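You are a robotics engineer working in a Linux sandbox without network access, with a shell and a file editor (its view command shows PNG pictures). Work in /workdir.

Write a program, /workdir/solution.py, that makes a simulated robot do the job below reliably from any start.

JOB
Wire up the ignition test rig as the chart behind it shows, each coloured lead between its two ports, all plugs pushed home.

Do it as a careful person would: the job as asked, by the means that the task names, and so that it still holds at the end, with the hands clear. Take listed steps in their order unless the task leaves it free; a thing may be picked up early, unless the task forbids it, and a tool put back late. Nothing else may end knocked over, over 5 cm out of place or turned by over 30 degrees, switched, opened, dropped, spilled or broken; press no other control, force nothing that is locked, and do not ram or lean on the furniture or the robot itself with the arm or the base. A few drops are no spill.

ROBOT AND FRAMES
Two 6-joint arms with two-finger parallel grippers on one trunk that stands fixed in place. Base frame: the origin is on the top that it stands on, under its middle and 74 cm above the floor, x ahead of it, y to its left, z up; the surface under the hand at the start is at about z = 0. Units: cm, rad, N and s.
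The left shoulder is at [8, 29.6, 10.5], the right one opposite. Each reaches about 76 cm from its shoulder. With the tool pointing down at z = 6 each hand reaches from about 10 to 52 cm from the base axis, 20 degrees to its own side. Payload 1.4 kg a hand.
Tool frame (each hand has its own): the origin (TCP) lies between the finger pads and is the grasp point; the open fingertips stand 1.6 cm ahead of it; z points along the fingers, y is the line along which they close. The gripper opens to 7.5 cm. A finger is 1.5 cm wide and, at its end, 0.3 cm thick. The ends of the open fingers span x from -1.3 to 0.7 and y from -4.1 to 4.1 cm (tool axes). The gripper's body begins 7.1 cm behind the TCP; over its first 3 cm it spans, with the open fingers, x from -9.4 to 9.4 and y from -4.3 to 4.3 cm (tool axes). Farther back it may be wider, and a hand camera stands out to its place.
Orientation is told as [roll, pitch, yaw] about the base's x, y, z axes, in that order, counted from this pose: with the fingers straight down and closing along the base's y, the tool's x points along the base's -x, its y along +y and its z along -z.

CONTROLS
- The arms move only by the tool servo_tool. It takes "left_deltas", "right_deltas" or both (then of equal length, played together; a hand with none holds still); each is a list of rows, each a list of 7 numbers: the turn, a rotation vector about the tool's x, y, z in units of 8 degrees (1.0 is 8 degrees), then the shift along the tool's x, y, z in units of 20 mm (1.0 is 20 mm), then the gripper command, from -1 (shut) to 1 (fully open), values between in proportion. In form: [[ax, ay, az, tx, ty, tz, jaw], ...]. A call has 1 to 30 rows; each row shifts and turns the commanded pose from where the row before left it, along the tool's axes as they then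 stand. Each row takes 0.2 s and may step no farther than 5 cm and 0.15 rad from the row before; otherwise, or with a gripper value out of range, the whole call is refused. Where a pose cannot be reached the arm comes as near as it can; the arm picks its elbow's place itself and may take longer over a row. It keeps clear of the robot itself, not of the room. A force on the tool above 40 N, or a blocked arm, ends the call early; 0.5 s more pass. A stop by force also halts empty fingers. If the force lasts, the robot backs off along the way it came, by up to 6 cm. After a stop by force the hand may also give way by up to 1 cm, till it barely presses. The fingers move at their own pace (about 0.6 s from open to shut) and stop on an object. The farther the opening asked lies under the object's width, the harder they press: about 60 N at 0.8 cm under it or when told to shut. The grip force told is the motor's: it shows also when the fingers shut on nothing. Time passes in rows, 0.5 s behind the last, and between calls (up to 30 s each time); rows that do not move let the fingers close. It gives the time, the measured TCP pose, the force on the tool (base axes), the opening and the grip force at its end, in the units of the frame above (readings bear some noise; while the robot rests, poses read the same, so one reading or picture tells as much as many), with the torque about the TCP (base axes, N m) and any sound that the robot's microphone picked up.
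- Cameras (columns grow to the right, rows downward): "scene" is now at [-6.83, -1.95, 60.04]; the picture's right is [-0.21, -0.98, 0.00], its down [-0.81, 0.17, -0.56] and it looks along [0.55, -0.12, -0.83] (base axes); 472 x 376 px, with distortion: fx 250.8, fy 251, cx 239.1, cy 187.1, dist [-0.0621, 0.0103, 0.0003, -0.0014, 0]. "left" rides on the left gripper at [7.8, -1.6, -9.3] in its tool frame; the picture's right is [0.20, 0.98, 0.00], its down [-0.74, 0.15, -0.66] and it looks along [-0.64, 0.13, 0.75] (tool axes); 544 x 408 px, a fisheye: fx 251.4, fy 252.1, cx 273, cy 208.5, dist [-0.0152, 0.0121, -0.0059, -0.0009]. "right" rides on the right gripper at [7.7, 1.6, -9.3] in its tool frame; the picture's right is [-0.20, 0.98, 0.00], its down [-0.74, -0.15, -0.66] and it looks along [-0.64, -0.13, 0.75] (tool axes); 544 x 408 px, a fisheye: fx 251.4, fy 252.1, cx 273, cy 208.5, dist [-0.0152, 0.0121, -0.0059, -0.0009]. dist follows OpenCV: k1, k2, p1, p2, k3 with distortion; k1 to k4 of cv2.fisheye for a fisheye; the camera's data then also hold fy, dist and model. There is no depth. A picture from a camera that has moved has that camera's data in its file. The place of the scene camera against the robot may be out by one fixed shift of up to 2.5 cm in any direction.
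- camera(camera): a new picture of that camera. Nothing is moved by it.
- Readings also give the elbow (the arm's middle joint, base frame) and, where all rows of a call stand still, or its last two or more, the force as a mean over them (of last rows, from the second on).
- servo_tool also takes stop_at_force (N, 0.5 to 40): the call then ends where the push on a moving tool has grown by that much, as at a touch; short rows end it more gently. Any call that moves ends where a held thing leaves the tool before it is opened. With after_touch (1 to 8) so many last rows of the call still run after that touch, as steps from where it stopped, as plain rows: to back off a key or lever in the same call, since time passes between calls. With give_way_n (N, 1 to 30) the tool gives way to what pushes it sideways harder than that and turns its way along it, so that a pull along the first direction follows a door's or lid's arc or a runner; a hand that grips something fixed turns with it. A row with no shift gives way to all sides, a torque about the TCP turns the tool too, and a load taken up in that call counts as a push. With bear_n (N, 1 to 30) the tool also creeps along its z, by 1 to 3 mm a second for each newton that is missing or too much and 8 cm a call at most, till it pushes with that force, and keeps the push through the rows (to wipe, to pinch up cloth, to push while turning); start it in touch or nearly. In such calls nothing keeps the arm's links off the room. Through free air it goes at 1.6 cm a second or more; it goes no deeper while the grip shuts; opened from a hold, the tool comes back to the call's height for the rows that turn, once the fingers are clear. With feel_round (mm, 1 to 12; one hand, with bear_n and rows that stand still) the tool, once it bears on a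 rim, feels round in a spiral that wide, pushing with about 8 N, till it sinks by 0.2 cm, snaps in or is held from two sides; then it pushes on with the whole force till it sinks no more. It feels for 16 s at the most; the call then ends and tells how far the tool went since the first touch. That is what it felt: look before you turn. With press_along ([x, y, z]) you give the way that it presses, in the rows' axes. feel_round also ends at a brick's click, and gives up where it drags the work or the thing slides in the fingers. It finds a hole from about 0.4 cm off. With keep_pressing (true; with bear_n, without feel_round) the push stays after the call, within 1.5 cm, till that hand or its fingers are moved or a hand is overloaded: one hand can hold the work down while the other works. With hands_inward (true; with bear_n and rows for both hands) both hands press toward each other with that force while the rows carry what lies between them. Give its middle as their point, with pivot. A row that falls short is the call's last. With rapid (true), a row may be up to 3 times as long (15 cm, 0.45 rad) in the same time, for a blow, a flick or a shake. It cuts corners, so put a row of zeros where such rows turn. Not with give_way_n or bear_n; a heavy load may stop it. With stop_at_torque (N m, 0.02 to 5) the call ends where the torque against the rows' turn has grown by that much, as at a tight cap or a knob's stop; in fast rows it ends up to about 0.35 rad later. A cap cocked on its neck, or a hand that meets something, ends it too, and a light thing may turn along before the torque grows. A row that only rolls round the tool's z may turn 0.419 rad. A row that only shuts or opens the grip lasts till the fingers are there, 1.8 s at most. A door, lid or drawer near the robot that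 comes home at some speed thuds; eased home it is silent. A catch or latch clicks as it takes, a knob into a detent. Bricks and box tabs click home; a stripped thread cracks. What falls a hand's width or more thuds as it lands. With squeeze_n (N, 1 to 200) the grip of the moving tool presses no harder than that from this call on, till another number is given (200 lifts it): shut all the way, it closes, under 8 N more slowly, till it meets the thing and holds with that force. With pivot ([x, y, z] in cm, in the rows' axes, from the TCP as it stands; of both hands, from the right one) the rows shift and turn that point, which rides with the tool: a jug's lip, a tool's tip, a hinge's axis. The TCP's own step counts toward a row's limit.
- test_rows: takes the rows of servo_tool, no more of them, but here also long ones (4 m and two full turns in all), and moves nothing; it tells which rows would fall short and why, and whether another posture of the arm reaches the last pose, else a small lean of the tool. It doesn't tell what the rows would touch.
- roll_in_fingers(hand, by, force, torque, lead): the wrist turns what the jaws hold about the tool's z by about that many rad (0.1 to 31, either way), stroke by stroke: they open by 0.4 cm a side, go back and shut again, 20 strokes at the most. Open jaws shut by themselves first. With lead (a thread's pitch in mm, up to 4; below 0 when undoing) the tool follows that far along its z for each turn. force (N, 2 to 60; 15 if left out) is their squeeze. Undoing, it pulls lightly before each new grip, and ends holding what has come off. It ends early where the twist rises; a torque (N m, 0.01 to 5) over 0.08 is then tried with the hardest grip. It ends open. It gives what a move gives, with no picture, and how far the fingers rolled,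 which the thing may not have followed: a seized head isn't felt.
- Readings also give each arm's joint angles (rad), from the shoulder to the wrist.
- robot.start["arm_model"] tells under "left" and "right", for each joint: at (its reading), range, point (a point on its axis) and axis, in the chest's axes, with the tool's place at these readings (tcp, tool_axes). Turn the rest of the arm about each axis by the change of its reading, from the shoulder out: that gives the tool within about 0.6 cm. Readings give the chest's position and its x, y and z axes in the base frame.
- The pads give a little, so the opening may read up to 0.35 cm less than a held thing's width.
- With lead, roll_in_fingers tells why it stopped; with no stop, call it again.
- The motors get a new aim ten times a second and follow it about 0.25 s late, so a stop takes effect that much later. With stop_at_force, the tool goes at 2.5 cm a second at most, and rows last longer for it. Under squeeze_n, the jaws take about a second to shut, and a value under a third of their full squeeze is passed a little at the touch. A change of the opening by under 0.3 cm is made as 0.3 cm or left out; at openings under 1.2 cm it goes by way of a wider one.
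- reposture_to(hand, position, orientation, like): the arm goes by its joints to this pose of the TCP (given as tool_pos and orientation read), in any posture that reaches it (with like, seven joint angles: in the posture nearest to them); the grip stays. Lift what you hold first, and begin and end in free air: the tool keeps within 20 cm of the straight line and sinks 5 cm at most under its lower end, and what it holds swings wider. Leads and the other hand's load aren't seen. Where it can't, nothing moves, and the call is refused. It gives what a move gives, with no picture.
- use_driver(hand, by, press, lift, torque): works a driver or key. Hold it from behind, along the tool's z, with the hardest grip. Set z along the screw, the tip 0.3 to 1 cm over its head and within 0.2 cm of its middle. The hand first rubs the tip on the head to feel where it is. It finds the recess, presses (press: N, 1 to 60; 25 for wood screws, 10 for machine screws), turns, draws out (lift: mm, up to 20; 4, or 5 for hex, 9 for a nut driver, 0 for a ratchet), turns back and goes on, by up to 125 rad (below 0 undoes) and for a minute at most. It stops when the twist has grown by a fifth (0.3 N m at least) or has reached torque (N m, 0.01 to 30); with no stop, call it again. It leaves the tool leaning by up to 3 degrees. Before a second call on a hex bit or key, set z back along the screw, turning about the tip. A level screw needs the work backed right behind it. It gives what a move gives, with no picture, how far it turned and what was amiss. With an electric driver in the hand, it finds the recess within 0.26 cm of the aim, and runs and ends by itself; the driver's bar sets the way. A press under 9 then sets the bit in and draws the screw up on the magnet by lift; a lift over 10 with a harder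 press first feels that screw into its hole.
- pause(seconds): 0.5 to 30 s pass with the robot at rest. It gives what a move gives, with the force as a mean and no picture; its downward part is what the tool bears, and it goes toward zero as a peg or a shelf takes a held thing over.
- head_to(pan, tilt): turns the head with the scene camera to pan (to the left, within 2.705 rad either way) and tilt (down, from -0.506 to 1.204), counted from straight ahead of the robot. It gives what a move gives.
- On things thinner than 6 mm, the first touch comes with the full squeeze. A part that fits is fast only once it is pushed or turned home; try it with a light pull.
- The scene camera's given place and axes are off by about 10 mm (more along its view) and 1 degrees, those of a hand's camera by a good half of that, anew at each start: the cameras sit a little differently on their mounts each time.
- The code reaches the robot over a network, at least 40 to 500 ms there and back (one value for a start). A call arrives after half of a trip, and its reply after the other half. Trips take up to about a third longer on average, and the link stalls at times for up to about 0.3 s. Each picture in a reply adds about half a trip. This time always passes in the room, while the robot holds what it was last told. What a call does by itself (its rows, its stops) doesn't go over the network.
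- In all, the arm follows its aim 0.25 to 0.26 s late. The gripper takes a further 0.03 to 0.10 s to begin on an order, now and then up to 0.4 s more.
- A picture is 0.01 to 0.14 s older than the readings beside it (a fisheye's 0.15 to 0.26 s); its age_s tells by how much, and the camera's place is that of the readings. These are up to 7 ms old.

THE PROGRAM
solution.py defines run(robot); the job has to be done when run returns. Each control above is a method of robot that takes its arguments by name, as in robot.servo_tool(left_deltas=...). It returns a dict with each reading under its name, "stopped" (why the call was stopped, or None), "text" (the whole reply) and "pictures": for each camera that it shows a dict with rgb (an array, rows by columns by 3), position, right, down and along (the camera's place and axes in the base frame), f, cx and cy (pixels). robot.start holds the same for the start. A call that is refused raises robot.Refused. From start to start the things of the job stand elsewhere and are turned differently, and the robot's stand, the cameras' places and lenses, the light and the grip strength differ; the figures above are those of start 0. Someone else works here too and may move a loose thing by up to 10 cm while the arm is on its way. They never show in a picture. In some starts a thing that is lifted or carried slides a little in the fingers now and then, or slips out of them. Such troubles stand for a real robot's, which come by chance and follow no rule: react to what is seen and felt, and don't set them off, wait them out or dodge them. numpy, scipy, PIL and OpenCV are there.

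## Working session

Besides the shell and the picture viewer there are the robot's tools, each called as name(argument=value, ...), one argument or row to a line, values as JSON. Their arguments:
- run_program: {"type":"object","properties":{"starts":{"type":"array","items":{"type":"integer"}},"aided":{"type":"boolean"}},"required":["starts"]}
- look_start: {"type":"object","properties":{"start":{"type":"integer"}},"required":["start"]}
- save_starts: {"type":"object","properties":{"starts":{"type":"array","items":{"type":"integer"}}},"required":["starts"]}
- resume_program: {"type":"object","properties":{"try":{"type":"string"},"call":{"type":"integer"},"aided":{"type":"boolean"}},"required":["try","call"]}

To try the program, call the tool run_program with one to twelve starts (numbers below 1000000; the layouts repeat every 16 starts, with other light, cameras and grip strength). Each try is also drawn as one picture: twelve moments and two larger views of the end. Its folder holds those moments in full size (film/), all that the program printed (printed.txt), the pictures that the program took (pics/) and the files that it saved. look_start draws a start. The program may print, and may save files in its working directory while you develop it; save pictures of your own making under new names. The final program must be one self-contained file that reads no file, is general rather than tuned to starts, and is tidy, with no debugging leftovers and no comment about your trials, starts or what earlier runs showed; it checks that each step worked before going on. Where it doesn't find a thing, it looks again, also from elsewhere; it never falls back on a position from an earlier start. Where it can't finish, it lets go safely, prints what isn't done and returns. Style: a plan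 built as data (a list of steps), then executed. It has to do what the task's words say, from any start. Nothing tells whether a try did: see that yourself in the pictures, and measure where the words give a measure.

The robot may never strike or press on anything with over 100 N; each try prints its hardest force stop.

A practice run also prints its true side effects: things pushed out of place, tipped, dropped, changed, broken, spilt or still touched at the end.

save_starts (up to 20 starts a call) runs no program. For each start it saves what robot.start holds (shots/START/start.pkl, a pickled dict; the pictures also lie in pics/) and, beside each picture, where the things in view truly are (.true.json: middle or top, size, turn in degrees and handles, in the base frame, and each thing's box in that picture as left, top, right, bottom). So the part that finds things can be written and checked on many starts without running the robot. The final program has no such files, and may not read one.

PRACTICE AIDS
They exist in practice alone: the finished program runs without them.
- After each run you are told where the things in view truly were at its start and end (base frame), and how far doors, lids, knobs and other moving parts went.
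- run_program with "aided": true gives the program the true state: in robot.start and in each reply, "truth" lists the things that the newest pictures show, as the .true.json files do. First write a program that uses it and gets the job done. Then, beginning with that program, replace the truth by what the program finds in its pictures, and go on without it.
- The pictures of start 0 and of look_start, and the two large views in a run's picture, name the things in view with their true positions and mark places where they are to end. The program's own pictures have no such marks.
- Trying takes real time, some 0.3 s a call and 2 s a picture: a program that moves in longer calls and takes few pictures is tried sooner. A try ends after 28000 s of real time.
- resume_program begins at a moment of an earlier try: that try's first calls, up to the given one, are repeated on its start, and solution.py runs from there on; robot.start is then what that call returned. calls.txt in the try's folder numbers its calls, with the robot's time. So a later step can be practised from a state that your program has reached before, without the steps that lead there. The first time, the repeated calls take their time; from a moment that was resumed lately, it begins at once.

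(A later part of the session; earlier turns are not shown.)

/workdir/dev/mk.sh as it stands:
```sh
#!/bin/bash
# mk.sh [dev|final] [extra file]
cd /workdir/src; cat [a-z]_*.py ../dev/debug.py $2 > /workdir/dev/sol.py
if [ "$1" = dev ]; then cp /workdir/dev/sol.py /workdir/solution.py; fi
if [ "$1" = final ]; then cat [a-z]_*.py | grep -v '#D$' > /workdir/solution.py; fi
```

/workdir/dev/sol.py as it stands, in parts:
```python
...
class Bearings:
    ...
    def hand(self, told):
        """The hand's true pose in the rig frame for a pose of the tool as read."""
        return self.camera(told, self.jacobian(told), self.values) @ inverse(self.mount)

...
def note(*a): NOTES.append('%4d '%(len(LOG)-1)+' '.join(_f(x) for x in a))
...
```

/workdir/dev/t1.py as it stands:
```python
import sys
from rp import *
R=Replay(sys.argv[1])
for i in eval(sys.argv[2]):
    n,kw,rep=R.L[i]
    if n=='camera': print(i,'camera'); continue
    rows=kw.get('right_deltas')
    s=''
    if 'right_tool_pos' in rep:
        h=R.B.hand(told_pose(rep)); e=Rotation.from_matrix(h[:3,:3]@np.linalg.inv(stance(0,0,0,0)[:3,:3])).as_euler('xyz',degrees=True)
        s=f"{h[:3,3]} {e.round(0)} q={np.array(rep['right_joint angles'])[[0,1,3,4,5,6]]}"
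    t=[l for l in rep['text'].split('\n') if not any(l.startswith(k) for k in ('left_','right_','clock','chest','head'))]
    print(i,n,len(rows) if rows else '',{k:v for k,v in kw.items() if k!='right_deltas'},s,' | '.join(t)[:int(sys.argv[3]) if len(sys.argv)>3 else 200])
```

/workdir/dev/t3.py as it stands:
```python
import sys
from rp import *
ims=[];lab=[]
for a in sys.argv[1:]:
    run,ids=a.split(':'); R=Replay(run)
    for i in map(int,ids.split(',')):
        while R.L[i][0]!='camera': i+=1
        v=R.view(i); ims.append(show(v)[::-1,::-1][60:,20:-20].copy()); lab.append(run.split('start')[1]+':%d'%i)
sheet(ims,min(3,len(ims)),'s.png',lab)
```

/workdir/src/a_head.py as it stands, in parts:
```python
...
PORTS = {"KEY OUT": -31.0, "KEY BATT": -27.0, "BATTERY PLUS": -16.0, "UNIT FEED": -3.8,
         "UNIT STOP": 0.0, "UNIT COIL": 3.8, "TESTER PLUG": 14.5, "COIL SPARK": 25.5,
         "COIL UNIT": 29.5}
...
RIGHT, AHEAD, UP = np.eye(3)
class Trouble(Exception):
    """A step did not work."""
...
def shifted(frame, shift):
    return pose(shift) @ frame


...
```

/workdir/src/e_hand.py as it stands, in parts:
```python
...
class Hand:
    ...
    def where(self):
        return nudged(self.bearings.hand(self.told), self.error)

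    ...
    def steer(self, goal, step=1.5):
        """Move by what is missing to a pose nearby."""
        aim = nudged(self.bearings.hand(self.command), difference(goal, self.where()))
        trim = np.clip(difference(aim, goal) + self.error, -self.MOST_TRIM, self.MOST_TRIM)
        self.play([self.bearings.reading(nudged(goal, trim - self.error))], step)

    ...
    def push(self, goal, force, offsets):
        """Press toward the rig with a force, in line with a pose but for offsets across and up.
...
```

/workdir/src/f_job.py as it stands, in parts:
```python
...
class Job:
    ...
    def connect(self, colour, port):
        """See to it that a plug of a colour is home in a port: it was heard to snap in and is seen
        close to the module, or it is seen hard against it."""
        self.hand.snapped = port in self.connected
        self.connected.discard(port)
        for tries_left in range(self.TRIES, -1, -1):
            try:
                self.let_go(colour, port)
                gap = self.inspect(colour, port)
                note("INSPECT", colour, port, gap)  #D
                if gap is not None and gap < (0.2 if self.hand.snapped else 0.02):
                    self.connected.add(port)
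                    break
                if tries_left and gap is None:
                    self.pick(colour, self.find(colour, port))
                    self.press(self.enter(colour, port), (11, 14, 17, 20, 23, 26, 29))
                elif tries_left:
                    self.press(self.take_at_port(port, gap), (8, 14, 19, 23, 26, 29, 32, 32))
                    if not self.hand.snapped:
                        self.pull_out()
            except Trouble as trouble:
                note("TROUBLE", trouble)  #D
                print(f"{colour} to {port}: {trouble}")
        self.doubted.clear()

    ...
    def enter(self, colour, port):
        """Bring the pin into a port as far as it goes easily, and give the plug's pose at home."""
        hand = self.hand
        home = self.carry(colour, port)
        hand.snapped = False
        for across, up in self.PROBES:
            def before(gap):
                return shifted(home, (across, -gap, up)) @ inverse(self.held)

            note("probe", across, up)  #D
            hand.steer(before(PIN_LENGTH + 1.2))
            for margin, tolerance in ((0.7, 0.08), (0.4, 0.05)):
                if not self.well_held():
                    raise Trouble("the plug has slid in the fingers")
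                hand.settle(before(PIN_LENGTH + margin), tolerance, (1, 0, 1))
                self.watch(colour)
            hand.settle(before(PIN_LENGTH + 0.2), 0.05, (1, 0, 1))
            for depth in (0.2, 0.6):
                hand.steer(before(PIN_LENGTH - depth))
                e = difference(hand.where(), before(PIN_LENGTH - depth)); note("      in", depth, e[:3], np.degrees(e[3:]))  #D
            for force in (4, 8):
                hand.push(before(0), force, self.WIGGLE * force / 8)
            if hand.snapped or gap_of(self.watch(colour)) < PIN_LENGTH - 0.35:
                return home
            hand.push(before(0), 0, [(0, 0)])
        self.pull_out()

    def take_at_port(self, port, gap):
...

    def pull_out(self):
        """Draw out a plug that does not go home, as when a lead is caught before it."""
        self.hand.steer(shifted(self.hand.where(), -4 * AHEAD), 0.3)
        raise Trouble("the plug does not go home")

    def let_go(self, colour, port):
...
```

```bash
cd /workdir/src; python3 - <<'E'
def sub(f,a,b):
    s=open(f).read(); assert s.count(a)==1,(f,a,s.count(a)); open(f,'w').write(s.replace(a,b))
sub('f_job.py','''            hand.push(before(0), 0, [(0, 0)])
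        self.pull_out()
''','''            hand.push(before(0), 0, [(0, 0)])
        self.pull_out("the pin does not find the port")
''')
sub('f_job.py','''                        self.pull_out()
''','''                        self.pull_out("the plug does not go home; a lead may be caught before it")
''')
sub('f_job.py','''    def pull_out(self):
        """Draw out a plug that does not go home, as when a lead is caught before it."""
        self.hand.steer(shifted(self.hand.where(), -4 * AHEAD), 0.3)
        raise Trouble("the plug does not go home")
''','''    def pull_out(self, reason):
        """Draw the plug back from its port, and give this try up."""
        self.hand.steer(shifted(self.hand.where(), -4 * AHEAD), 0.3)
        raise Trouble(reason)
''')
E
cd ../dev; cat > x4.py <<'E'
_plan=make_plan
def make_plan(): return _plan()[:6]+_plan()[-1:]
_press=Job.press; _N=[0]
def _weak(self,home,forces):
    ports=[p for p in PORTS if p!='UNIT STOP']
    chosen=ports[int(abs(sum(self.robot.start['left_tool_pos']))*100)%8]
    if abs(home[0,3]-PORTS[chosen])<0.1 and _N[0]<2:
        _N[0]+=1; note('WEAK',chosen); forces=(9,10)
    _press(self,home,forces)
Job.press=_weak
E
./mk.sh dev /workdir/dev/x4.py; python3 -c "import sol"
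```

```text
(no output)
```

run_program(
  starts=[0,2,9,10,11,12,13,14,15],
  aided=true,
)

```text
start 0: the program ran to its end; ended at 743 s after 462 calls; force stops 1, the hardest at 50 N; side effects: none; picture: runs/019_start0/film.png
truly, at the start (base frame, cm): red lead middle [15.0, -10.8, 0.4]; red plug middle [15.6, -1.2, 0.6], turned -58.0 degrees; red plug middle [24.1, -12.9, 0.7], turned -45.0 degrees; yellow lead middle [16.1, -11.9, 0.4]; yellow plug middle [12.3, 4.7, 0.6], turned -45.0 degrees; yellow plug middle [32.7, -15.4, 0.6], turned -46.0 degrees; green lead middle [35.4, -41.3, 0.2]; green plug middle [32.3, -24.5, 0.6], turned -47.0 degrees; green plug middle [51.9, -45.8, 0.6], turned -47.0 degrees; white lead middle [48.7, -40.1, 0.3]; white plug middle [45.3, -30.7, 0.6], turned -33.0 degrees; white plug middle [58.7, -39.5, 0.6], turned -33.0 degrees
truly, at the end (base frame, cm): red lead middle [19.2, -5.2, 1.9]; red plug middle [18.0, 3.1, 0.6], turned -54.0 degrees; red plug middle [29.3, -4.7, 4.2], turned -44.0 degrees; yellow lead middle [24.1, -9.0, 2.8]; yellow plug middle [18.6, 5.9, 4.2], turned -45.0 degrees; yellow plug middle [37.9, -13.3, 4.2], turned -45.0 degrees; green lead middle [45.5, -34.6, 1.9]; green plug middle [43.3, -18.7, 4.2], turned -45.0 degrees; green plug middle [61.4, -36.8, 4.2], turned -45.0 degrees; white lead middle [49.8, -35.1, 3.4]; white plug middle [50.8, -26.2, 4.2], turned -45.0 degrees; white plug middle [58.6, -34.0, 4.2], turned -44.0 degrees
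Not connected: red to KEY BATT
calls 463 pics 99 clock 742.9 real 1093 troubles 3

start 2: the program ran to its end; ended at 915 s after 602 calls; force stops 2, the hardest at 328 N; side effects: none; picture: runs/019_start2/film.png
truly, at the start (base frame, cm): red lead middle [18.3, -11.2, 0.3]; red plug middle [14.6, -1.9, 0.6], turned -32.0 degrees; red plug middle [28.3, -10.3, 0.6], turned -32.0 degrees; yellow lead middle [13.5, -17.6, 0.2]; yellow plug middle [9.7, -0.9, 0.6], turned -45.0 degrees; yellow plug middle [30.1, -21.5, 0.6], turned -45.0 degrees; green lead middle [43.2, -45.1, 0.2]; green plug middle [38.5, -28.6, 0.6], turned -42.0 degrees; white lead middle [44.4, -33.1, 0.8]; white plug middle [42.9, -23.1, 0.6], turned -46.0 degrees; white plug middle [54.0, -34.6, 0.6], turned -46.0 degrees
truly, at the end (base frame, cm): red lead middle [20.5, -5.5, 2.3]; red plug middle [21.1, 2.7, 4.2], turned -44.0 degrees; red plug middle [29.3, -4.7, 4.2], turned -45.0 degrees; yellow lead middle [23.6, -7.0, 4.0]; yellow plug middle [18.6, 5.9, 4.2], turned -46.0 degrees; yellow plug middle [37.9, -13.3, 4.2], turned -45.0 degrees; green lead middle [45.5, -34.6, 1.9]; green plug middle [43.3, -18.7, 4.2], turned -45.0 degrees; green plug middle [61.4, -36.8, 4.2], turned -45.0 degrees; white lead middle [50.0, -35.3, 4.3]; white plug middle [50.8, -26.2, 4.2], turned -45.0 degrees; white plug middle [58.6, -34.0, 4.2], turned -44.0 degrees
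Not connected: red to KEY BATT
calls 603 pics 103 clock 914.5 real 1445 troubles 5

start 9: the program ran to its end; ended at 925 s after 566 calls; force stops 3, the hardest at 51 N; side effects: none; picture: runs/019_start9/film.png
truly, at the start (base frame, cm): red lead middle [13.9, -13.1, 0.3]; red plug middle [13.1, -3.2, 0.6], turned -49.0 degrees; red plug middle [23.7, -15.2, 0.6], turned -48.0 degrees; yellow lead middle [14.8, -17.4, 0.2]; yellow plug middle [9.0, -1.3, 0.6], turned -38.0 degrees; yellow plug middle [31.8, -19.2, 0.6], turned -38.0 degrees; green lead middle [38.0, -40.4, 0.2]; green plug middle [26.1, -27.5, 0.6], turned -8.0 degrees; green plug middle [53.6, -34.2, 0.6], turned -12.0 degrees; white lead middle [42.6, -42.0, 0.4]; white plug middle [41.5, -31.4, 0.6], turned -42.0 degrees; white plug middle [52.2, -44.7, 0.6], turned -51.0 degrees
truly, at the end (base frame, cm): red lead middle [20.3, -5.8, 3.3]; red plug middle [21.4, 3.0, 4.2], turned -46.0 degrees; red plug middle [29.2, -4.7, 4.2], turned -45.0 degrees; yellow lead middle [26.9, -6.1, 3.9]; yellow plug middle [18.7, 5.9, 4.2], turned -45.0 degrees; yellow plug middle [37.9, -13.3, 4.2], turned -45.0 degrees; green lead middle [44.4, -32.1, 2.1]; green plug middle [43.2, -18.7, 4.2], turned -46.0 degrees; green plug middle [61.4, -36.8, 4.2], turned -45.0 degrees; white lead middle [50.3, -35.3, 2.8]; white plug middle [50.8, -26.2, 4.2], turned -45.0 degrees; white plug middle [58.6, -34.0, 4.2], turned -44.0 degrees
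Not connected: red to BATTERY PLUS
calls 567 pics 101 clock 924.9 real 1386 troubles 4

start 10: the program ran to its end; ended at 592 s after 403 calls; force stops 0; side effects: none; picture: runs/019_start10/film.png
truly, at the start (base frame, cm): red lead middle [18.2, -23.0, 0.4]; red plug middle [20.0, -13.1, 0.7], turned -63.0 degrees; red plug middle [27.2, -27.6, 0.6], turned -65.0 degrees; yellow lead middle [17.7, -14.1, 0.2]; yellow plug middle [16.1, 2.9, 0.6], turned -53.0 degrees; yellow plug middle [33.7, -20.1, 0.6], turned -52.0 degrees; green lead middle [43.3, -38.9, 0.2]; green plug middle [38.2, -22.6, 0.6], turned -40.0 degrees; green plug middle [60.3, -41.4, 0.6], turned -40.0 degrees; white lead middle [42.2, -36.3, 0.3]; white plug middle [39.6, -26.7, 0.6], turned -38.0 degrees; white plug middle [52.1, -36.6, 0.6], turned -38.0 degrees
truly, at the end (base frame, cm): red lead middle [20.4, -5.7, 3.4]; red plug middle [21.5, 3.1, 4.2], turned -46.0 degrees; red plug middle [29.3, -4.7, 4.2], turned -45.0 degrees; yellow lead middle [21.8, -10.1, 1.8]; yellow plug middle [18.7, 5.9, 4.2], turned -45.0 degrees; yellow plug middle [37.9, -13.3, 4.2], turned -45.0 degrees; green lead middle [45.5, -34.6, 1.9]; green plug middle [43.3, -18.7, 4.2], turned -45.0 degrees; green plug middle [61.4, -36.8, 4.2], turned -45.0 degrees; white lead middle [49.8, -35.1, 3.4]; white plug middle [50.8, -26.2, 4.2], turned -45.0 degrees; white plug middle [58.6, -34.0, 4.2], turned -44.0 degrees
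All leads are connected.
calls 404 pics 79 clock 591.8 real 854 troubles 0

start 11: the program ran to its end; ended at 685 s after 404 calls; force stops 0; side effects: none; picture: runs/019_start11/film.png
truly, at the start (base frame, cm): red lead middle [21.1, -14.5, 0.3]; red plug middle [17.5, -5.2, 0.6], turned -32.0 degrees; red plug middle [31.1, -13.7, 0.6], turned -32.0 degrees; yellow lead middle [17.9, -15.1, 0.2]; yellow plug middle [13.4, 1.4, 0.6], turned -43.0 degrees; yellow plug middle [34.6, -18.4, 0.6], turned -43.0 degrees; green lead middle [45.1, -45.5, 0.2]; green plug middle [38.3, -29.8, 0.6], turned -35.0 degrees; white lead middle [47.7, -40.2, 0.3]; white plug middle [44.3, -30.9, 0.6], turned -34.0 degrees; white plug middle [57.6, -39.7, 0.6], turned -34.0 degrees
truly, at the end (base frame, cm): red lead middle [20.4, -5.7, 3.3]; red plug middle [21.5, 3.1, 4.2], turned -46.0 degrees; red plug middle [29.3, -4.7, 4.2], turned -45.0 degrees; yellow lead middle [21.7, -10.3, 1.8]; yellow plug middle [18.7, 5.9, 4.2], turned -45.0 degrees; yellow plug middle [37.9, -13.3, 4.2], turned -45.0 degrees; green lead middle [45.5, -34.6, 1.9]; green plug middle [43.3, -18.7, 4.2], turned -45.0 degrees; green plug middle [61.4, -36.8, 4.2], turned -45.0 degrees; white lead middle [49.8, -35.1, 3.4]; white plug middle [50.8, -26.2, 4.2], turned -45.0 degrees; white plug middle [58.6, -34.0, 4.2], turned -45.0 degrees
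All leads are connected.
calls 405 pics 80 clock 684.5 real 903 troubles 0

start 12: the program ran to its end; ended at 750 s after 537 calls; force stops 0; side effects: none; picture: runs/019_start12/film.png
truly, at the start (base frame, cm): red lead middle [18.2, -20.5, 0.4]; red plug middle [23.1, -11.8, 0.6], turned -83.0 degrees; red plug middle [25.0, -27.5, 0.6], turned -81.0 degrees; yellow lead middle [18.9, -18.4, 0.2]; yellow plug middle [12.1, -2.3, 0.6], turned -31.0 degrees; yellow plug middle [35.9, -18.7, 0.6], turned -35.0 degrees; green lead middle [37.3, -41.6, 0.2]; green plug middle [35.3, -24.6, 0.6], turned -51.0 degrees; green plug middle [53.5, -47.2, 0.6], turned -51.0 degrees; white lead middle [41.8, -39.9, 0.3]; white plug middle [38.0, -30.7, 0.6], turned -31.0 degrees; white plug middle [51.7, -38.9, 0.6], turned -31.0 degrees
truly, at the end (base frame, cm): red lead middle [20.4, -5.7, 3.3]; red plug middle [21.5, 3.1, 4.2], turned -46.0 degrees; red plug middle [29.3, -4.7, 4.2], turned -44.0 degrees; yellow lead middle [21.7, -10.3, 1.8]; yellow plug middle [18.7, 5.9, 4.2], turned -44.0 degrees; yellow plug middle [37.9, -13.3, 4.2], turned -45.0 degrees; green lead middle [45.5, -34.6, 1.9]; green plug middle [43.3, -18.7, 4.2], turned -45.0 degrees; green plug middle [61.4, -36.9, 4.2], turned -45.0 degrees; white lead middle [49.8, -35.1, 3.4]; white plug middle [50.8, -26.2, 4.2], turned -45.0 degrees; white plug middle [58.6, -34.0, 4.2], turned -44.0 degrees
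All leads are connected.
calls 538 pics 115 clock 750.3 real 1021 troubles 1

start 13: the program ran to its end; ended at 658 s after 447 calls; force stops 0; side effects: none; picture: runs/019_start13/film.png
truly, at the start (base frame, cm): red lead middle [19.2, -21.5, 0.3]; red plug middle [17.7, -11.6, 0.6], turned -45.0 degrees; red plug middle [29.4, -23.4, 0.6], turned -51.0 degrees; yellow lead middle [18.7, -13.3, 0.2]; yellow plug middle [14.4, 3.3, 0.6], turned -43.0 degrees; yellow plug middle [35.5, -16.6, 0.6], turned -44.0 degrees; green lead middle [45.2, -41.8, 0.2]; green plug middle [42.4, -25.0, 0.6], turned -49.0 degrees; white lead middle [39.0, -32.4, 0.4]; white plug middle [38.2, -22.6, 0.6], turned -50.0 degrees; white plug middle [48.8, -34.5, 0.6], turned -49.0 degrees
truly, at the end (base frame, cm): red lead middle [20.5, -5.8, 3.2]; red plug middle [21.5, 3.1, 4.2], turned -45.0 degrees; red plug middle [29.2, -4.8, 4.2], turned -45.0 degrees; yellow lead middle [22.1, -9.4, 2.9]; yellow plug middle [18.7, 5.9, 4.2], turned -45.0 degrees; yellow plug middle [37.9, -13.3, 4.2], turned -45.0 degrees; green lead middle [45.5, -34.6, 1.9]; green plug middle [43.3, -18.7, 4.2], turned -45.0 degrees; green plug middle [61.4, -36.9, 4.2], turned -45.0 degrees; white lead middle [49.8, -35.1, 3.4]; white plug middle [50.8, -26.3, 4.2], turned -45.0 degrees; white plug middle [58.6, -34.0, 4.2], turned -45.0 degrees
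All leads are connected.
calls 448 pics 91 clock 658.2 real 956 troubles 1

start 14: the program ran to its end; ended at 756 s after 459 calls; force stops 0; side effects: none; picture: runs/019_start14/film.png
truly, at the start (base frame, cm): red lead middle [17.0, -20.0, 0.4]; red plug middle [21.3, -11.0, 0.6], turned -79.0 degrees; red plug middle [24.4, -26.7, 0.6], turned -79.0 degrees; yellow lead middle [18.4, -15.5, 0.2]; yellow plug middle [12.4, 0.6, 0.6], turned -38.0 degrees; yellow plug middle [35.4, -17.2, 0.6], turned -38.0 degrees; green lead middle [40.1, -42.9, 0.2]; green plug middle [37.2, -26.0, 0.6], turned -48.0 degrees; white lead middle [50.7, -39.5, 0.3]; white plug middle [49.1, -29.6, 0.6], turned -45.0 degrees; white plug middle [60.5, -40.8, 0.6], turned -45.0 degrees
truly, at the end (base frame, cm): red lead middle [20.4, -5.7, 3.4]; red plug middle [21.5, 3.1, 4.2], turned -46.0 degrees; red plug middle [29.3, -4.7, 4.2], turned -45.0 degrees; yellow lead middle [21.7, -10.3, 1.8]; yellow plug middle [18.7, 5.9, 4.2], turned -45.0 degrees; yellow plug middle [37.9, -13.3, 4.2], turned -45.0 degrees; green lead middle [45.5, -34.6, 1.9]; green plug middle [43.3, -18.7, 4.2], turned -45.0 degrees; green plug middle [61.4, -36.9, 4.2], turned -45.0 degrees; white lead middle [49.7, -35.0, 3.4]; white plug middle [50.8, -26.2, 4.2], turned -46.0 degrees; white plug middle [58.6, -34.0, 4.2], turned -45.0 degrees
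All leads are connected.
calls 460 pics 87 clock 755.8 real 1013 troubles 1

start 15: the program ran to its end; ended at 809 s after 607 calls; force stops 0; side effects: none; picture: runs/019_start15/film.png
truly, at the start (base frame, cm): red lead middle [16.9, -14.3, 0.3]; red plug middle [13.0, -5.0, 0.6], turned -31.0 degrees; red plug middle [26.8, -13.3, 0.6], turned -30.0 degrees; yellow lead middle [15.2, -13.7, 0.2]; yellow plug middle [11.1, 3.0, 0.6], turned -43.0 degrees; yellow plug middle [32.1, -17.0, 0.6], turned -44.0 degrees; green lead middle [41.5, -44.4, 0.2]; green plug middle [37.7, -27.8, 0.6], turned -45.0 degrees; green plug middle [58.1, -48.3, 0.6], turned -45.0 degrees; white lead middle [42.3, -40.5, 0.3]; white plug middle [41.0, -30.6, 0.6], turned -46.0 degrees; white plug middle [52.1, -42.1, 0.6], turned -46.0 degrees
truly, at the end (base frame, cm): red lead middle [20.8, -6.0, 2.8]; red plug middle [21.5, 3.1, 4.2], turned -44.0 degrees; red plug middle [29.3, -4.7, 4.2], turned -45.0 degrees; yellow lead middle [22.1, -9.3, 2.3]; yellow plug middle [18.6, 5.9, 4.2], turned -45.0 degrees; yellow plug middle [37.9, -13.3, 4.2], turned -45.0 degrees; green lead middle [45.5, -34.6, 1.8]; green plug middle [43.3, -18.7, 4.2], turned -45.0 degrees; green plug middle [61.4, -36.8, 4.2], turned -45.0 degrees; white lead middle [49.8, -35.1, 3.4]; white plug middle [50.8, -26.2, 4.2], turned -45.0 degrees; white plug middle [58.6, -34.0, 4.2], turned -44.0 degrees
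All leads are connected.
calls 608 pics 95 clock 808.7 real 1148 troubles 3
```

```bash
cd /workdir/dev; python3 sm.py '019_*' | cut -c1-700; grep -h WEAK ../runs/019_*/notes.txt | tr '\n' ';'
```

```text
019_start0 clean: 11/-0.03 11/0.00 20/-0.04 11/-0.11 20/-0.04 17/-0.03
   y:OUT @264 pick(-34 -6 14 grip 40 10 0) p snap20 gap=-0.02 
   r:BATT @351 pick(-31 -6 7) !354:the plug is gone @389 pick(-31 -6 7) p gap=0.42 regrip52/0 !434:the plug does not go home; a lead may be caught before it lay(-27.00,-6.00) @451 pick(-29 -3 -9 grip 40 30 0) STOPright hand): the force on the tool passed its limit at 50 N (the readings are from after t !453:the arm was stopped
019_start2 clean: 17/-0.13 14/-0.01 17/-0.15 23/-0.06 20/-0.04
   g:COIL @136 pick(7 -11 2) p gap=0.51 regrip52/0 !183:the plug does not go home; a lead may be caught before it lay(3.80,-6.00) @203 pick(3 -4 -1) p snap20 gap=-0.00 
   y:OUT @385 pick(-32 -12 11 grip -5 0 -20) !392:the plug has to be taken anew lay(-25.00,-10.00) @417 pick(-24 -10 -3) p snap14 gap=-0.03 
   r:BATT @517 pick(-31 -7 10) p gap=0.12 regrip52/0 STOPright hand): the force on the tool passed its limit at 42 N (the readings are from after t !567:the arm was stopped gap=0.15 regrip52/0 STOPright hand): the force on the tool passed its limit at 328 N (the readings are from after  !579:the arm was stopped gap=0.30 regrip52/0 !592:the fingers did not get the plug gap=0.25
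019_start9 clean: 14/-0.01 11/-0.06 14/-0.13 20/-0.08
   g:COIL @189 pick(-2 -19 49) p gap=0.41 regrip52/0 snap10 gap=0.02 
   y:OUT @337 pick(-32 -13 14 grip -5 0 -20) !344:the plug has to be taken anew lay(-25.00,-10.00) @370 pick(-24 -10 -6) p snap14 gap=-0.00 
   r:BATT @427 pick(-28 -11 -2 grip 40 10 0) p snap17 gap=0.05 
   r:PLUS @472 pick(-10 -11 -36) p snap20 gap=0.24 regrip52/0 STOPright hand): the force on the tool passed its limit at 45 N (the readings are from after t !522:the arm was stopped gap=0.19 regrip52/0 STOPright hand): the force on the tool passed its limit at 51 N (the readings are from after t !539:the arm was stopped gap=0.21 regrip52/0 STOPright hand): the force on the tool passed its limit at 44 N (the readings are from after t !556:the arm was stopped gap=0.16
019_start10 clean: 9/-0.06 11/-0.01 17/-0.01 17/-0.04 14/-0.06 14/-0.01
   g:UNIT @126 pick(31 -5 3 grip 40 -10 0) p snap11 gap=-0.10 
   y:OUT @225 pick(-30 -5 -8 grip 40 0 20) p snap17 gap=0.01 
019_start11 clean: 10/-0.03 14/-0.00 20/-0.03 20/-0.03 14/-0.03 20/-0.02
   g:UNIT @135 pick(36 -7 10 grip 40 -10 -20) p snap11 gap=-0.08 
   y:OUT @286 pick(-31 -8 2 grip 40 10 0) p snap14 gap=-0.03 
019_start12 clean: 14/-0.03 14/-0.01 11/-0.11 17/-0.05 17/0.05 17/0.03 17/-0.07
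   g:COIL @214 pick(2 -11 -6) p gap=0.39 regrip52/0 !258:the plug does not go home; a lead may be caught before it lay(3.80,-6.00) @275 pick(3 -4 -7) p snap17 gap=0.02 
019_start13 clean: 11/-0.05 11/-0.00 20/-0.04 14/-0.09 17/-0.08 14/-0.03 9/0.11
   r:BATT @315 pick(-19 -13 -0 grip 40 0 -20) p !329:the plug has slid in the fingers lay(-27.00,-6.00) @346 pick(-26 -3 2) p snap17 gap=-0.04 
019_start14 clean: 14/-0.04 20/-0.02 11/-0.09 20/-0.08 20/-0.04 14/-0.03
   w:PLUG @38 pick(15 -4 0) p gap=0.39 regrip52/0 !84:the plug does not go home; a lead may be caught before it lay(14.50,-6.00) @101 pick(14 -4 -3) p snap14 gap=-0.01 
   y:OUT @329 pick(-31 -9 7 grip 40 10 0) p snap14 gap=-0.01 
019_start15 clean: 17/-0.05 14/-0.01 17/-0.02 9/-0.12 20/-0.08 17/0.00
   y:OUT @288 pick(-33 -8 15 grip 40 20 0) p !300:the plug has slid in the fingers lay(-30.00,-8.00) @325 pick(-29 -6 -0) p snap11 gap=-0.06 
   r:BATT @482 pick(-32 -11 37 grip -5 10 -20) !490:the plug has to be taken anew lay(-26.00,-10.00) @534 pick(-26 -10 0) p !548:the plug has slid in the fingers lay(-27.00,-6.00) @565 pick(-27 -5 -7) p snap17 gap=-0.06
 415 WEAK KEY BATT; 430 WEAK KEY BATT;  64 WEAK COIL SPARK;  61 WEAK COIL SPARK; 237 WEAK UNIT COIL; 254 WEAK UNIT COIL; 434 WEAK BATTERY PLUS;  62 WEAK TESTER PLUG;  80 WEAK TESTER PLUG; 210 WEAK COIL UNIT; 161 WEAK UNIT COIL; 179 WEAK UNIT COIL; 214 WEAK UNIT COIL; 229 WEAK UNIT COIL;
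```

```bash
cd /workdir/dev; grep -n "STOP" ../runs/019_start{0,2,9}/notes.txt | cut -c1-300
```

```text
../runs/019_start0/notes.txt:499: 453 STOP ['stopped in row 4 (right hand): the force on the tool passed its limit at 50 N (the readings are from after the stop); the commanded pose is now the measured one']
../runs/019_start2/notes.txt:594: 567 STOP ['stopped in row 6 (right hand): the force on the tool passed its limit at 42 N (the readings are from after the stop); the commanded pose is now the measured one']
../runs/019_start2/notes.txt:604: 579 STOP ['stopped in row 1 (right hand): the force on the tool passed its limit at 328 N (the readings are from after the stop); the commanded pose is now the measured one']
../runs/019_start9/notes.txt:528: 522 STOP ['stopped in row 5 (right hand): the force on the tool passed its limit at 45 N (the readings are from after the stop); the commanded pose is now the measured one']
../runs/019_start9/notes.txt:544: 539 STOP ['stopped in row 3 (right hand): the force on the tool passed its limit at 51 N (the readings are from after the stop); the commanded pose is now the measured one']
../runs/019_start9/notes.txt:560: 556 STOP ['stopped in row 7 (right hand): the force on the tool passed its limit at 44 N (the readings are from after the stop); the commanded pose is now the measured one']
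```

```bash
cd /workdir/dev; awk '$1>=540' ../runs/019_start2/notes.txt | cut -c1-170 | grep -v "match"; python3 t1.py 019_start2 'range(566,584)' 300 | cut -c1-330
```

```text
 540    push 4 False [0.17 -0.65 -0.02] [0.21 -0.21 -0.12] 1.10 [0.00 1.60 -1.50]
 541    push 8 False [0.20 -0.25 0.01] [0.74 -0.40 -0.79] 1.10 [-2.20 1.50 -3.70]
 542    look 4 [-0.15 -0.12 -0.33] [-0.35 -0.10 0.41]
 542    moved 0.12 -0.31
 542    plug [-27.01 -1.66 4.13] [0.54 -0.48 -0.57] truth [-26.87 -0.28 4.10] -45.00 92
 543    push 11 False [0.09 -0.21 -0.08] [0.14 0.29 -0.42] 1.10 [-4.30 -0.30 -5.60]
 544    push 14 False [0.16 -0.04 -0.05] [-0.55 -0.13 -0.40] 1.10 [-10.10 -9.00 1.10]
 545    push 17 False [0.21 0.10 -0.05] [-0.35 -0.26 -0.33] 1.10 [-11.70 -8.20 2.70]
 546    push 20 False [0.23 0.13 -0.01] [-0.26 0.02 -0.52] 1.10 [-12.30 -9.20 -1.60]
 547    push 23 False [0.29 0.23 0.06] [-0.85 -0.09 -0.58] 1.10 [-15.90 -12.40 1.60]
 548    push 26 False [0.31 0.27 0.05] [-0.72 -0.60 -0.57] 1.10 [-20.40 -16.30 6.50]
 549    push 29 False [0.38 0.35 0.11] [-1.00 -0.28 -0.61] 1.10 [-20.20 -15.60 6.30]
 550    push 0 False [0.00 -0.20 -0.25] [-1.10 -0.15 0.31] 1.10 [-3.20 -2.30 6.90]
 556    look 2 [-0.08 -0.04 -0.09] [-0.14 0.15 0.08]
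 556    plug [-27.01 -1.42 4.21] [0.18 -12.12 -1.02] truth [-26.88 0.01 4.20] -45.00 90
 556 INSPECT red KEY BATT 0.12
 558 REGRIP 52 0
 559    look 3 [-0.09 0.01 -0.12] [-0.13 -0.16 0.39]
 560       settle [-0.03 -0.08 -0.11] [0.50 0.17 0.21] trim [-0.01 -0.20 0.12]
 561       settle [-0.03 -0.01 0.01] [-0.12 -0.30 0.15] trim [0.02 -0.21 0.12]
 562 closed 1.18
 563    push 8 False [0.20 -0.06 0.09] [0.33 -1.08 0.55] 1.18 [-3.20 -2.40 0.60]
 564    push 14 False [0.26 0.03 0.22] [-0.17 -1.25 0.67] 1.18 [-5.80 -4.60 -1.20]
 565    push 19 False [0.32 0.13 0.24] [-0.10 -1.26 0.39] 1.15 [-11.60 -11.10 0.20]
 566    push 23 False [0.41 0.24 0.28] [-0.59 -1.09 0.56] 1.15 [-18.30 -17.10 5.50]
 567 STOP ['stopped in row 6 (right hand): the force on the tool passed its limit at 42 N (the readings are from after the stop); the commanded pose is now the measured o
 567 TROUBLE the arm was stopped
 573    look 2 [-0.09 -0.04 -0.09] [-0.14 0.16 0.08]
 573    plug [-27.00 -1.45 4.22] [0.35 -7.10 -0.39] truth [-26.88 0.01 4.20] -45.00 90
 573 INSPECT red KEY BATT 0.15
 575 REGRIP 52 0
 576    look 4 [-0.06 0.06 -0.13] [-0.11 -0.21 0.30]
 577       settle [-0.08 0.04 0.14] [-0.01 -0.31 -0.13] trim [-0.43 -0.04 -0.23]
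 578       settle [-0.06 0.03 -0.02] [0.11 -0.25 -0.09] trim [-0.41 -0.10 -0.21]
 579 STOP ['stopped in row 1 (right hand): the force on the tool passed its limit at 328 N (the readings are from after the stop); the commanded pose is now the measured 
 579 TROUBLE the arm was stopped
 584    LAG [-1.14 0.02 -0.21] [-0.42 3.11 2.63]
 585    look 3 [0.05 0.06 -0.23] [-0.12 -0.13 0.19]
 585    plug [-26.90 -1.60 4.19] [-1.66 41.19 1.14] truth [-26.80 -0.20 4.30] -47.00 87
 585 INSPECT red KEY BATT 0.30
 587 REGRIP 52 0
 588    look 6 [-0.13 0.01 -0.10] [-0.12 -0.12 0.47]
 589       settle [-0.02 0.08 0.43] [0.98 0.34 -0.28] trim [-0.23 0.15 -0.70]
 590       settle [0.07 -0.08 0.01] [0.21 -0.11 0.06] trim [-0.21 0.26 -0.71]
 591       settle [0.01 -0.00 -0.06] [-0.20 -0.37 -0.08] trim [-0.22 0.27 -0.64]
 592 closed 1.60
 592 TROUBLE the fingers did not get the plug
 597    LAG [-0.58 0.06 -0.10] [-0.37 2.02 1.36]
 598    look 2 [0.05 -0.04 -0.04] [-0.09 -0.03 -0.05]
 598    plug [-27.00 -1.55 4.21] [-1.30 45.69 1.26] truth [-26.80 -0.20 4.30] -47.00 87
 598 INSPECT red KEY BATT 0.25
 600    LAG [0.36 0.75 -0.25] [0.34 -0.32 1.48]
 602    LAG [0.50 0.34 -0.25] [-0.27 -0.20 1.04]
566 servo_tool 18 {} [-26.5   -2.49   5.46] [51. -1.  0.] q=[ 1.3  -0.18  2.51 -0.1   1.93  0.35] right joints allow a turn about the tool's z of: [1.571, -2.443]
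567 servo_tool 18 {} [-26.75  -2.8    5.25] [50. -1.  1.] q=[ 1.3  -0.18  2.5  -0.09  1.91  0.35] right joints allow a turn about the tool's z of: [1.745, -2.443] | stops so far: 1, the hardest at 42 N | stopped in row 6 (right hand): the force on the tool passed its limit at 42 N (the readings are from after the stop); the comm
568 servo_tool 5 {} [-26.46  -2.66   5.29] [51. -1.  1.] q=[ 1.3  -0.18  2.5  -0.09  1.93  0.35] right joints allow a turn about the tool's z of: [1.745, -2.443] | stops so far: 1, the hardest at 42 N
569 servo_tool 4 {} [-26.53  -2.31   7.29] [51. -1.  0.] q=[ 1.3  -0.21  2.45 -0.01  1.93  0.34] right joints allow a turn about the tool's z of: [1.745, -2.443] | stops so far: 1, the hardest at 42 N
570 servo_tool 4 {} [-24.57  -6.33   8.63] [51. -1.  0.] q=[ 1.31 -0.44  2.54  0.13  1.94  0.35] right joints allow a turn about the tool's z of: [1.745, -2.443] | stops so far: 1, the hardest at 42 N
571 test_rows 12 {}  every row is in reach
572 servo_tool 10 {} [-26.75  -5.65  11.2 ] [11. -0. -1.] q=[1.18 0.12 1.74 1.01 1.6  0.44] right joints allow a turn about the tool's z of: [1.571, -2.618] | stops so far: 1, the hardest at 42 N
573 camera
574 test_rows 20 {}  every row is in reach
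575 servo_tool 10 {} [-26.66  -2.61   8.05] [53. -0. -1.] q=[ 1.31 -0.25  2.46 -0.01  1.96  0.38] right joints allow a turn about the tool's z of: [1.745, -2.443] | stops so far: 1, the hardest at 42 N
576 camera
577 servo_tool 5 {} [-27.02  -2.87   5.33] [52. -0. -0.] q=[ 1.33 -0.19  2.52 -0.12  1.95  0.38] right joints allow a turn about the tool's z of: [1.745, -2.443] | stops so far: 1, the hardest at 42 N
578 servo_tool 3 {} [-27.    -2.88   5.16] [52. -0. -0.] q=[ 1.32 -0.18  2.53 -0.13  1.95  0.38] right joints allow a turn about the tool's z of: [1.745, -2.443] | stops so far: 1, the hardest at 42 N
579 servo_tool 5 {} [-27.22  -2.36   6.52] [55. -1.  1.] q=[ 1.33 -0.21  2.52 -0.15  1.97  0.34] right joints allow a turn about the tool's z of: [1.745, -2.443] | stops so far: 2, the hardest at 328 N | stopped in row 1 (right hand): the force on the tool passed its limit at 328 N (the readings are from after the stop); the com
580 servo_tool 5 {} [-26.7   -2.32   6.54] [55. -2. -0.] q=[ 1.33 -0.21  2.52 -0.15  1.99  0.33] right joints allow a turn about the tool's z of: [1.745, -2.443] | stops so far: 2, the hardest at 328 N
581 servo_tool 4 {} [-26.36  -2.8    7.96] [54. -3. -0.] q=[ 1.33 -0.25  2.47 -0.02  1.99  0.33] right joints allow a turn about the tool's z of: [1.745, -2.443] | stops so far: 2, the hardest at 328 N
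582 servo_tool 4 {} [-26.65  -5.47   9.23] [55. -2. -1.] q=[ 1.42 -0.38  2.51  0.06  2.07  0.4 ] right joints allow a turn about the tool's z of: [1.571, -2.618] | stops so far: 2, the hardest at 328 N
583 test_rows 12 {}  every row is in reach
```

```bash
cd /workdir/dev; python3 t3.py 019_start2:552,555,572,575,584,587 019_start9:506,510,527 019_start0:351,436,445
```

```text
(no output)
```

View /workdir/view/s.png

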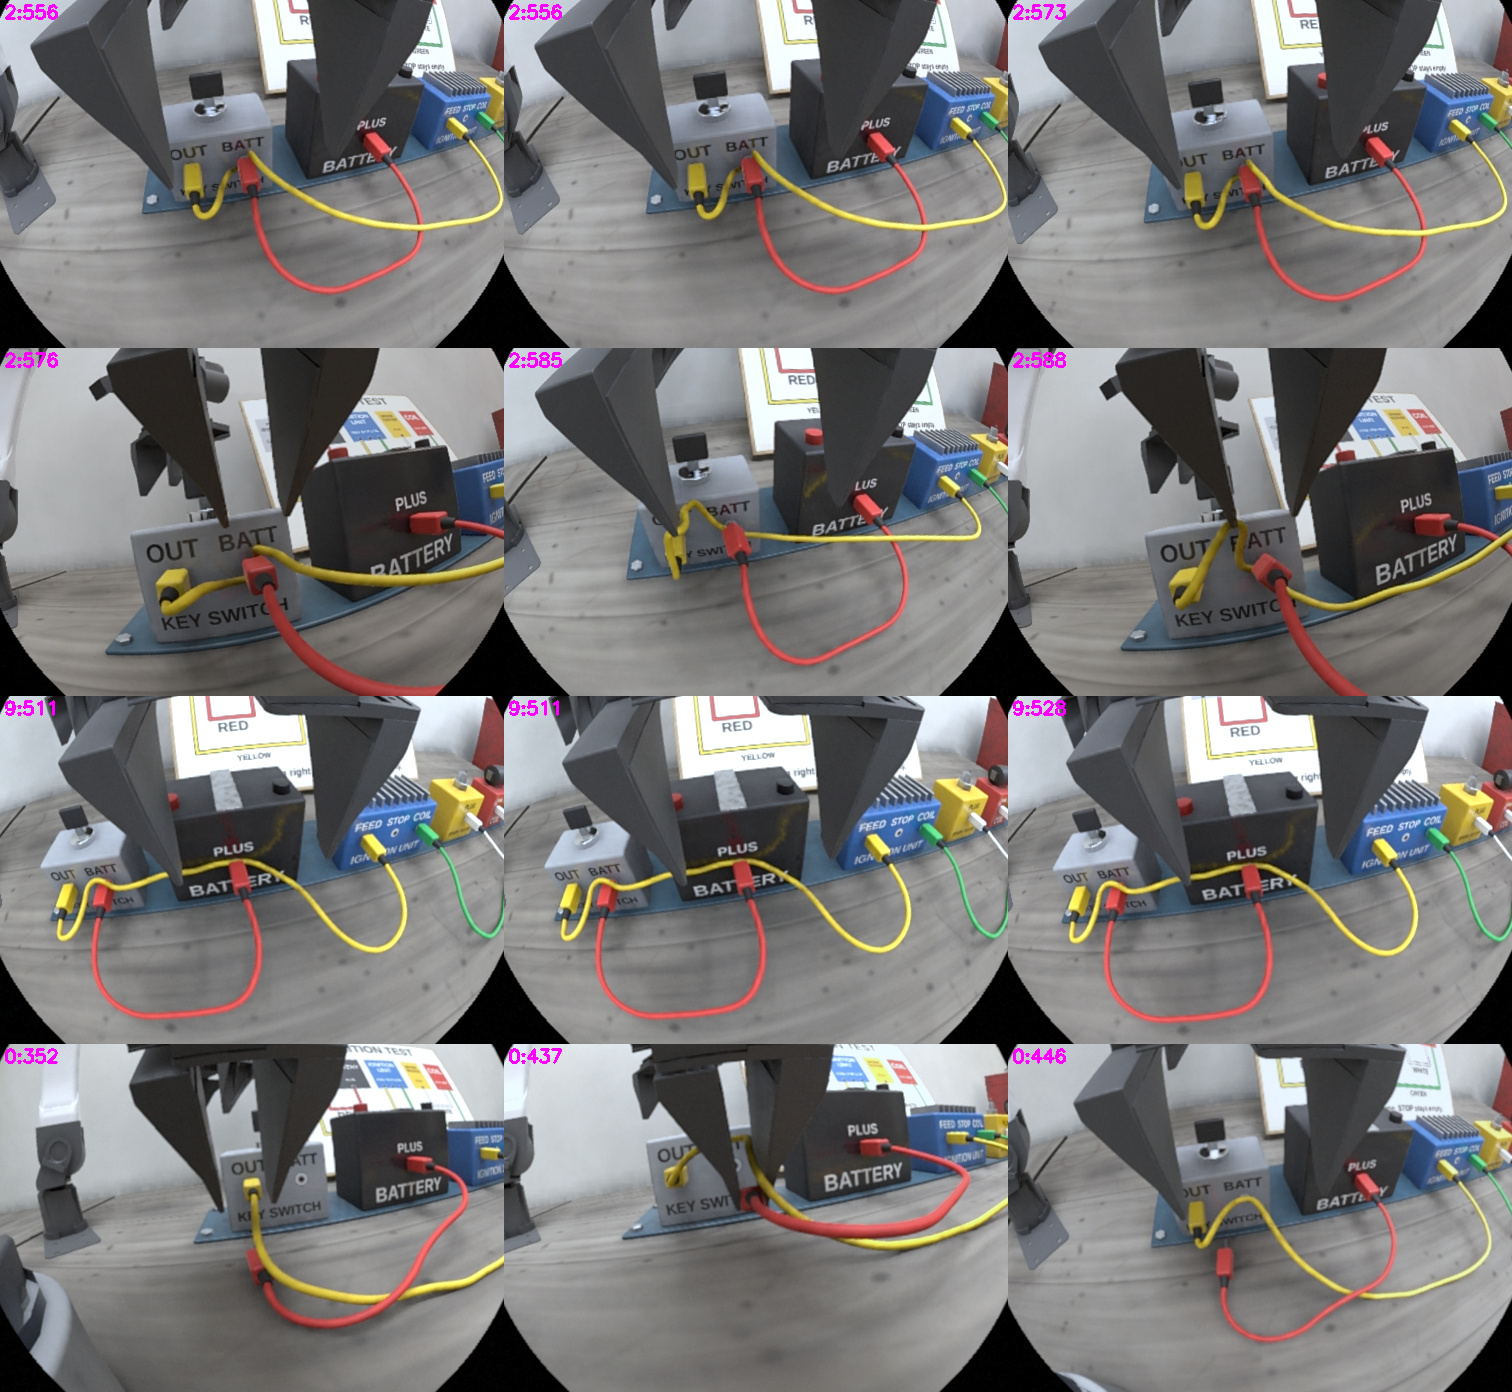

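```bash
cd /workdir/dev; python3 sm.py '017_*' '015_*' | cut -c1-420; ls ../shots | tr '\n' ' '
```

```text
015_start0 clean: 14/-0.01 17/-0.03 11/-0.16 11/0.00 23/-0.04
   w:SPARK @82 pick(29 -5 0) p p p p !155:the plug has slid in the fingers lay(25.50,-8.00) @172 pick(29 -5 -5) p snap11 gap=-0.02 
   r:BATT @307 pick(-28 -8 -14) !315:the plug has to be taken anew lay(-27.00,-8.00) @332 pick(-26 -7 -10) p snap23 gap=-0.05 
   y:OUT @420 pick(-36 -4 14 grip 40 0 20) p snap20 gap=-0.14 
015_start5 clean: 17/-0.00 11/-0.04 20/-0.04 14/-0.13
   r:BATT @209 pick(-28 -11 -10 grip 25 0 0) !217:the plug has to be taken anew lay(-27.00,-8.00) @237 pick(-26 -7 -10 grip 25 0 0) !244:the plug has to be taken anew lay(-27.00,-8.00) @264 pick(-26 -7 -9 grip 25 0 0) !272:the plug has to be taken anew lay(-27.00,-8.00) @291 pick(-26 -7 -8 grip 40 10 0) !298:something is under the fingers 
   r:PLUS @314 pick(-11 -12 -9 grip 25 0 0) STOPreach, approached as far as the arm can: row 1 (row 1: the arm would meet the robot's body !323:the arm was stopped @336 pick(-11 -12 -9 grip 25 0 0) !343:the plug has to be taken anew lay(-16.00,-8.00) @360 pick(-16 -7 7) p snap14 gap=0.01 
   y:OUT @404 pick(-19 -5 -44) !415:the port is out of reach lay(-26.50,-8.00) @447 pick(-26 -7 -3) !458:the port is out of reach lay(-26.50,-8.00) @490 pick(-26 -7 -3) !501:the port is out of reach lay(-26.50,-8.00) @533 pick(-26 -7 -4) !539:the plug has to be taken anew lay(-26.50,-8.00) 
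   y:FEED @585 pick(6 -21 -45 grip 25 10 0) STOPreach, approached as far as the arm can: row 2 (row 2: the arm would meet the robot's body !587:the arm was stopped @614 pick(6 -21 -45 grip 25 10 0) STOPreach, approached as far as the arm can: row 2 (row 2: the arm would meet the robot's body !616:the arm was stopped @639 pick(6 -21 -44 grip 25 0 0) STOPreach, approached as far as the arm can: row 2 (row 2: the arm wo
015_start8 clean: 14/-0.01 17/-0.05 20/0.05
   w:SPARK @78 pick(29 -3 5) !85:something is under the fingers @95 pick(29 -3 4) p snap11 gap=-0.02 
   g:UNIT @187 pick(32 -6 -0) !194:something is under the fingers @204 pick(32 -6 -0) !212:the plug has to be taken anew lay(29.50,-8.00) @229 pick(29 -7 0) p snap20 gap=-0.12 
   r:BATT @298 pick(-14 -20 23 grip 40 10 20) !304:the plug has to be taken anew lay(-27.00,-8.00) @323 pick(-27 -7 0) p snap17 gap=-0.05 
   y:OUT @430 pick(-36 -6 1 grip 25 0 20) !437:the plug has to be taken anew lay(-23.50,-8.00) @464 pick(-22 -7 -17) p STOPreach, approached as far as the arm can: row 1 (row 1: the arm would meet the robot's body !478:the arm was stopped lay(-31.00,-10.00) @500 pick(-31 -9 -1) !507:something is under the fingers @520 pick(-31 -9 -1) !531:something is under the fingers !544:the port is out of reach !552:the port is o
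015_start9 clean: 14/0.02 11/-0.05 20/-0.07 17/-0.02 20/-0.03 17/-0.05
   g:UNIT @171 pick(22 -4 38 grip 40 -10 0) !174:the plug is gone @209 pick(22 -4 39 grip 40 -10 0) !212:the plug is gone @247 pick(22 -4 38 grip 40 -10 0) !250:the plug is gone @285 pick(22 -4 38 grip 40 -10 0) !288:the plug is gone 
   y:OUT @414 pick(-32 -13 4 grip -5 10 0) !421:the plug has to be taken anew lay(-23.50,-10.00) @445 pick(-24 -10 -9) !454:the plug has to be taken anew lay(-31.00,-10.00) @475 pick(-31 -10 -4 grip 40 10 0) !484:the plug has to be taken anew lay(-31.00,-10.00) @505 pick(-30 -9 -4 grip 40 10 0) !513:the plug has to be taken anew lay(-31.00,-10.00) 
017_start1 clean: 14/0.02 11/-0.02 20/-0.00 14/-0.01
   g:UNIT @166 pick(34 -5 -14) !172:something is under the fingers @182 pick(34 -5 -13) !188:something is under the fingers STOPreach, approached as far as the arm can: row 2 (row 2: the arm can't take that pose from t @198 pick(35 -5 -14) STOPreach, approached as far as the arm can: row 4 (row 4: the arm can't take that pose from t !207:the arm was stopped lay(31.00,-7.00) @226 pick(31 -5 -0) p snap14 gap=-0.08 
   r:PLUS !346:no plug is seen !379:no plug is seen !412:no plug is seen !445:no plug is seen 
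   y:OUT @485 pick(-36 -5 -9 grip 10 0 -20) !492:the plug has to be taken anew lay(-22.00,-9.00) @525 pick(-22 -9 -42 grip 40 0 20) !528:the plug is gone @557 pick(-24 -8 -19) !560:the plug is gone @595 pick(-15 -4 52) p snap20 gap=-0.10 
   y:FEED @638 pick(-22 -10 -37) !641:the plug is gone @676 pick(-22 -10 -27) !687:the plug has slipped lay(-3.80,-7.00) @716 pick(-28 -2 -108 grip 10 20 20) STOPright hand): the force on the tool passed its limit at 58 N (the readings are from after t !719:the arm was stopped !754:no plug is seen
017_start2 clean: 14/-0.01 23/-0.01 14/-0.11 17/-0.03 23/-0.04 23/-0.06
   w:SPARK @82 pick(25 -2 36 grip 40 -10 0) p snap17 gap=-0.10 
   y:OUT @352 pick(-32 -12 -0 grip -5 10 0) !358:the plug has to be taken anew @381 pick(-4 -8 -33) !390:the plug has to be taken anew lay(-22.00,-7.00) @418 pick(-21 -6 -10) p snap17 gap=-0.06 
017_start3 clean: 14/0.00 17/-0.03 14/-0.10 17/-0.02 23/-0.05
   w:SPARK @81 pick(29 -4 -3) !87:something is under the fingers @97 pick(29 -4 -3) !104:the fingers did not get the plug @115 pick(29 -4 -2) !123:the fingers did not get the plug @134 pick(29 -4 -3) !141:the fingers did not get the plug 
   r:PLUS @294 pick(-9 -10 -44) p gap=0.36 regrip52/0 STOPright hand): the arm was blocked; the commanded pose is now the measured one'] !341:the arm was stopped gap=0.32 regrip52/0 snap19 STOPright hand): the force on the tool passed its limit at 40 N (the readings are from after t !357:the arm was stopped gap=-0.01 
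   y:OUT @383 pick(-31 -8 -3 grip 40 10 20) p snap23 gap=-0.20 
017_start5 clean: 14/0.02 11/0.00 20/-0.00 14/-0.09 20/0.06
   r:BATT @226 pick(-28 -11 -11 grip 25 10 0) !233:the plug has to be taken anew lay(-25.50,-7.00) @258 pick(-25 -7 -17 grip 40 0 20) p snap17 gap=-0.01 
   y:OUT @346 pick(-17 -1 -58 grip 40 20 0) !356:something is under the fingers STOP(right hand): the force on the tool passed its limit at 40 N (the readings are from after  !372:the arm was stopped @380 pick(-17 -1 -57 grip 40 20 0) !390:something is under the fingers @406 pick(-17 -1 -57 grip 40 20 0) STOPright hand): the force on the tool passed its limit at 40 N (the readings are from after t !408:the arm was st
   y:FEED @421 pick(5 -21 -63) p STOPright hand): the arm was blocked; the commanded pose is now the measured one'] !450:the arm was stopped gap=0.23
017_start8 clean: 14/0.01 20/0.00 11/-0.07 23/-0.02
   w:SPARK @80 pick(28 -2 14) !83:the plug is gone STOPright hand): the force on the tool passed its limit at 40 N (the readings are from after t !85:the arm was stopped STOPreach, approached as far as the arm can: row 2 (row 2: the arm can't take that pose from t STOPreach, approached as far as the arm can: row 2 (row 2: the arm can't take that pose from t !94:the port is out of reach @129 pick(28 -2 14) p snap11 ga
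   r:BATT @297 pick(-14 -20 23 grip 40 20 20) !302:the plug has to be taken anew lay(-27.00,-7.00) @322 pick(-26 -6 -0) p snap14 gap=-0.06 
   r:PLUS @365 pick(-7 -11 -59) !376:the plug has to be taken anew lay(-16.00,-7.00) @393 pick(-11 -5 -6) p snap17 gap=-0.00 
   y:OUT @451 pick(-36 -6 2 grip 25 0 20) !456:the plug has to be taken anew lay(-22.00,-7.00) @486 pick(-21 -6 -12) roll10 roll30 p snap23 STOP(right hand): the force on the tool passed its limit at 45 N (the readings are from after  !533:the arm was stopped gap=-0.14 
017_start9 clean: 14/0.01 14/-0.06 20/-0.03 20/-0.03 20/-0.07
   g:UNIT @184 pick(22 -4 42 grip 40 -10 0) p snap14 gap=-0.12 
   r:BATT @235 pick(-28 -11 -5 grip 40 10 0) p snap20 gap=-0.02 
   y:OUT @382 pick(-32 -13 4 grip -5 10 -20) !388:the plug has to be taken anew @411 pick(-4 -8 -37) !419:the port is out of reach lay(-22.00,-7.00) @449 pick(-21 -6 -10) p snap17 gap=-0.07 
0 1 10 11 12 13 14 15 2 3 4 5 6 7 8 9 
```

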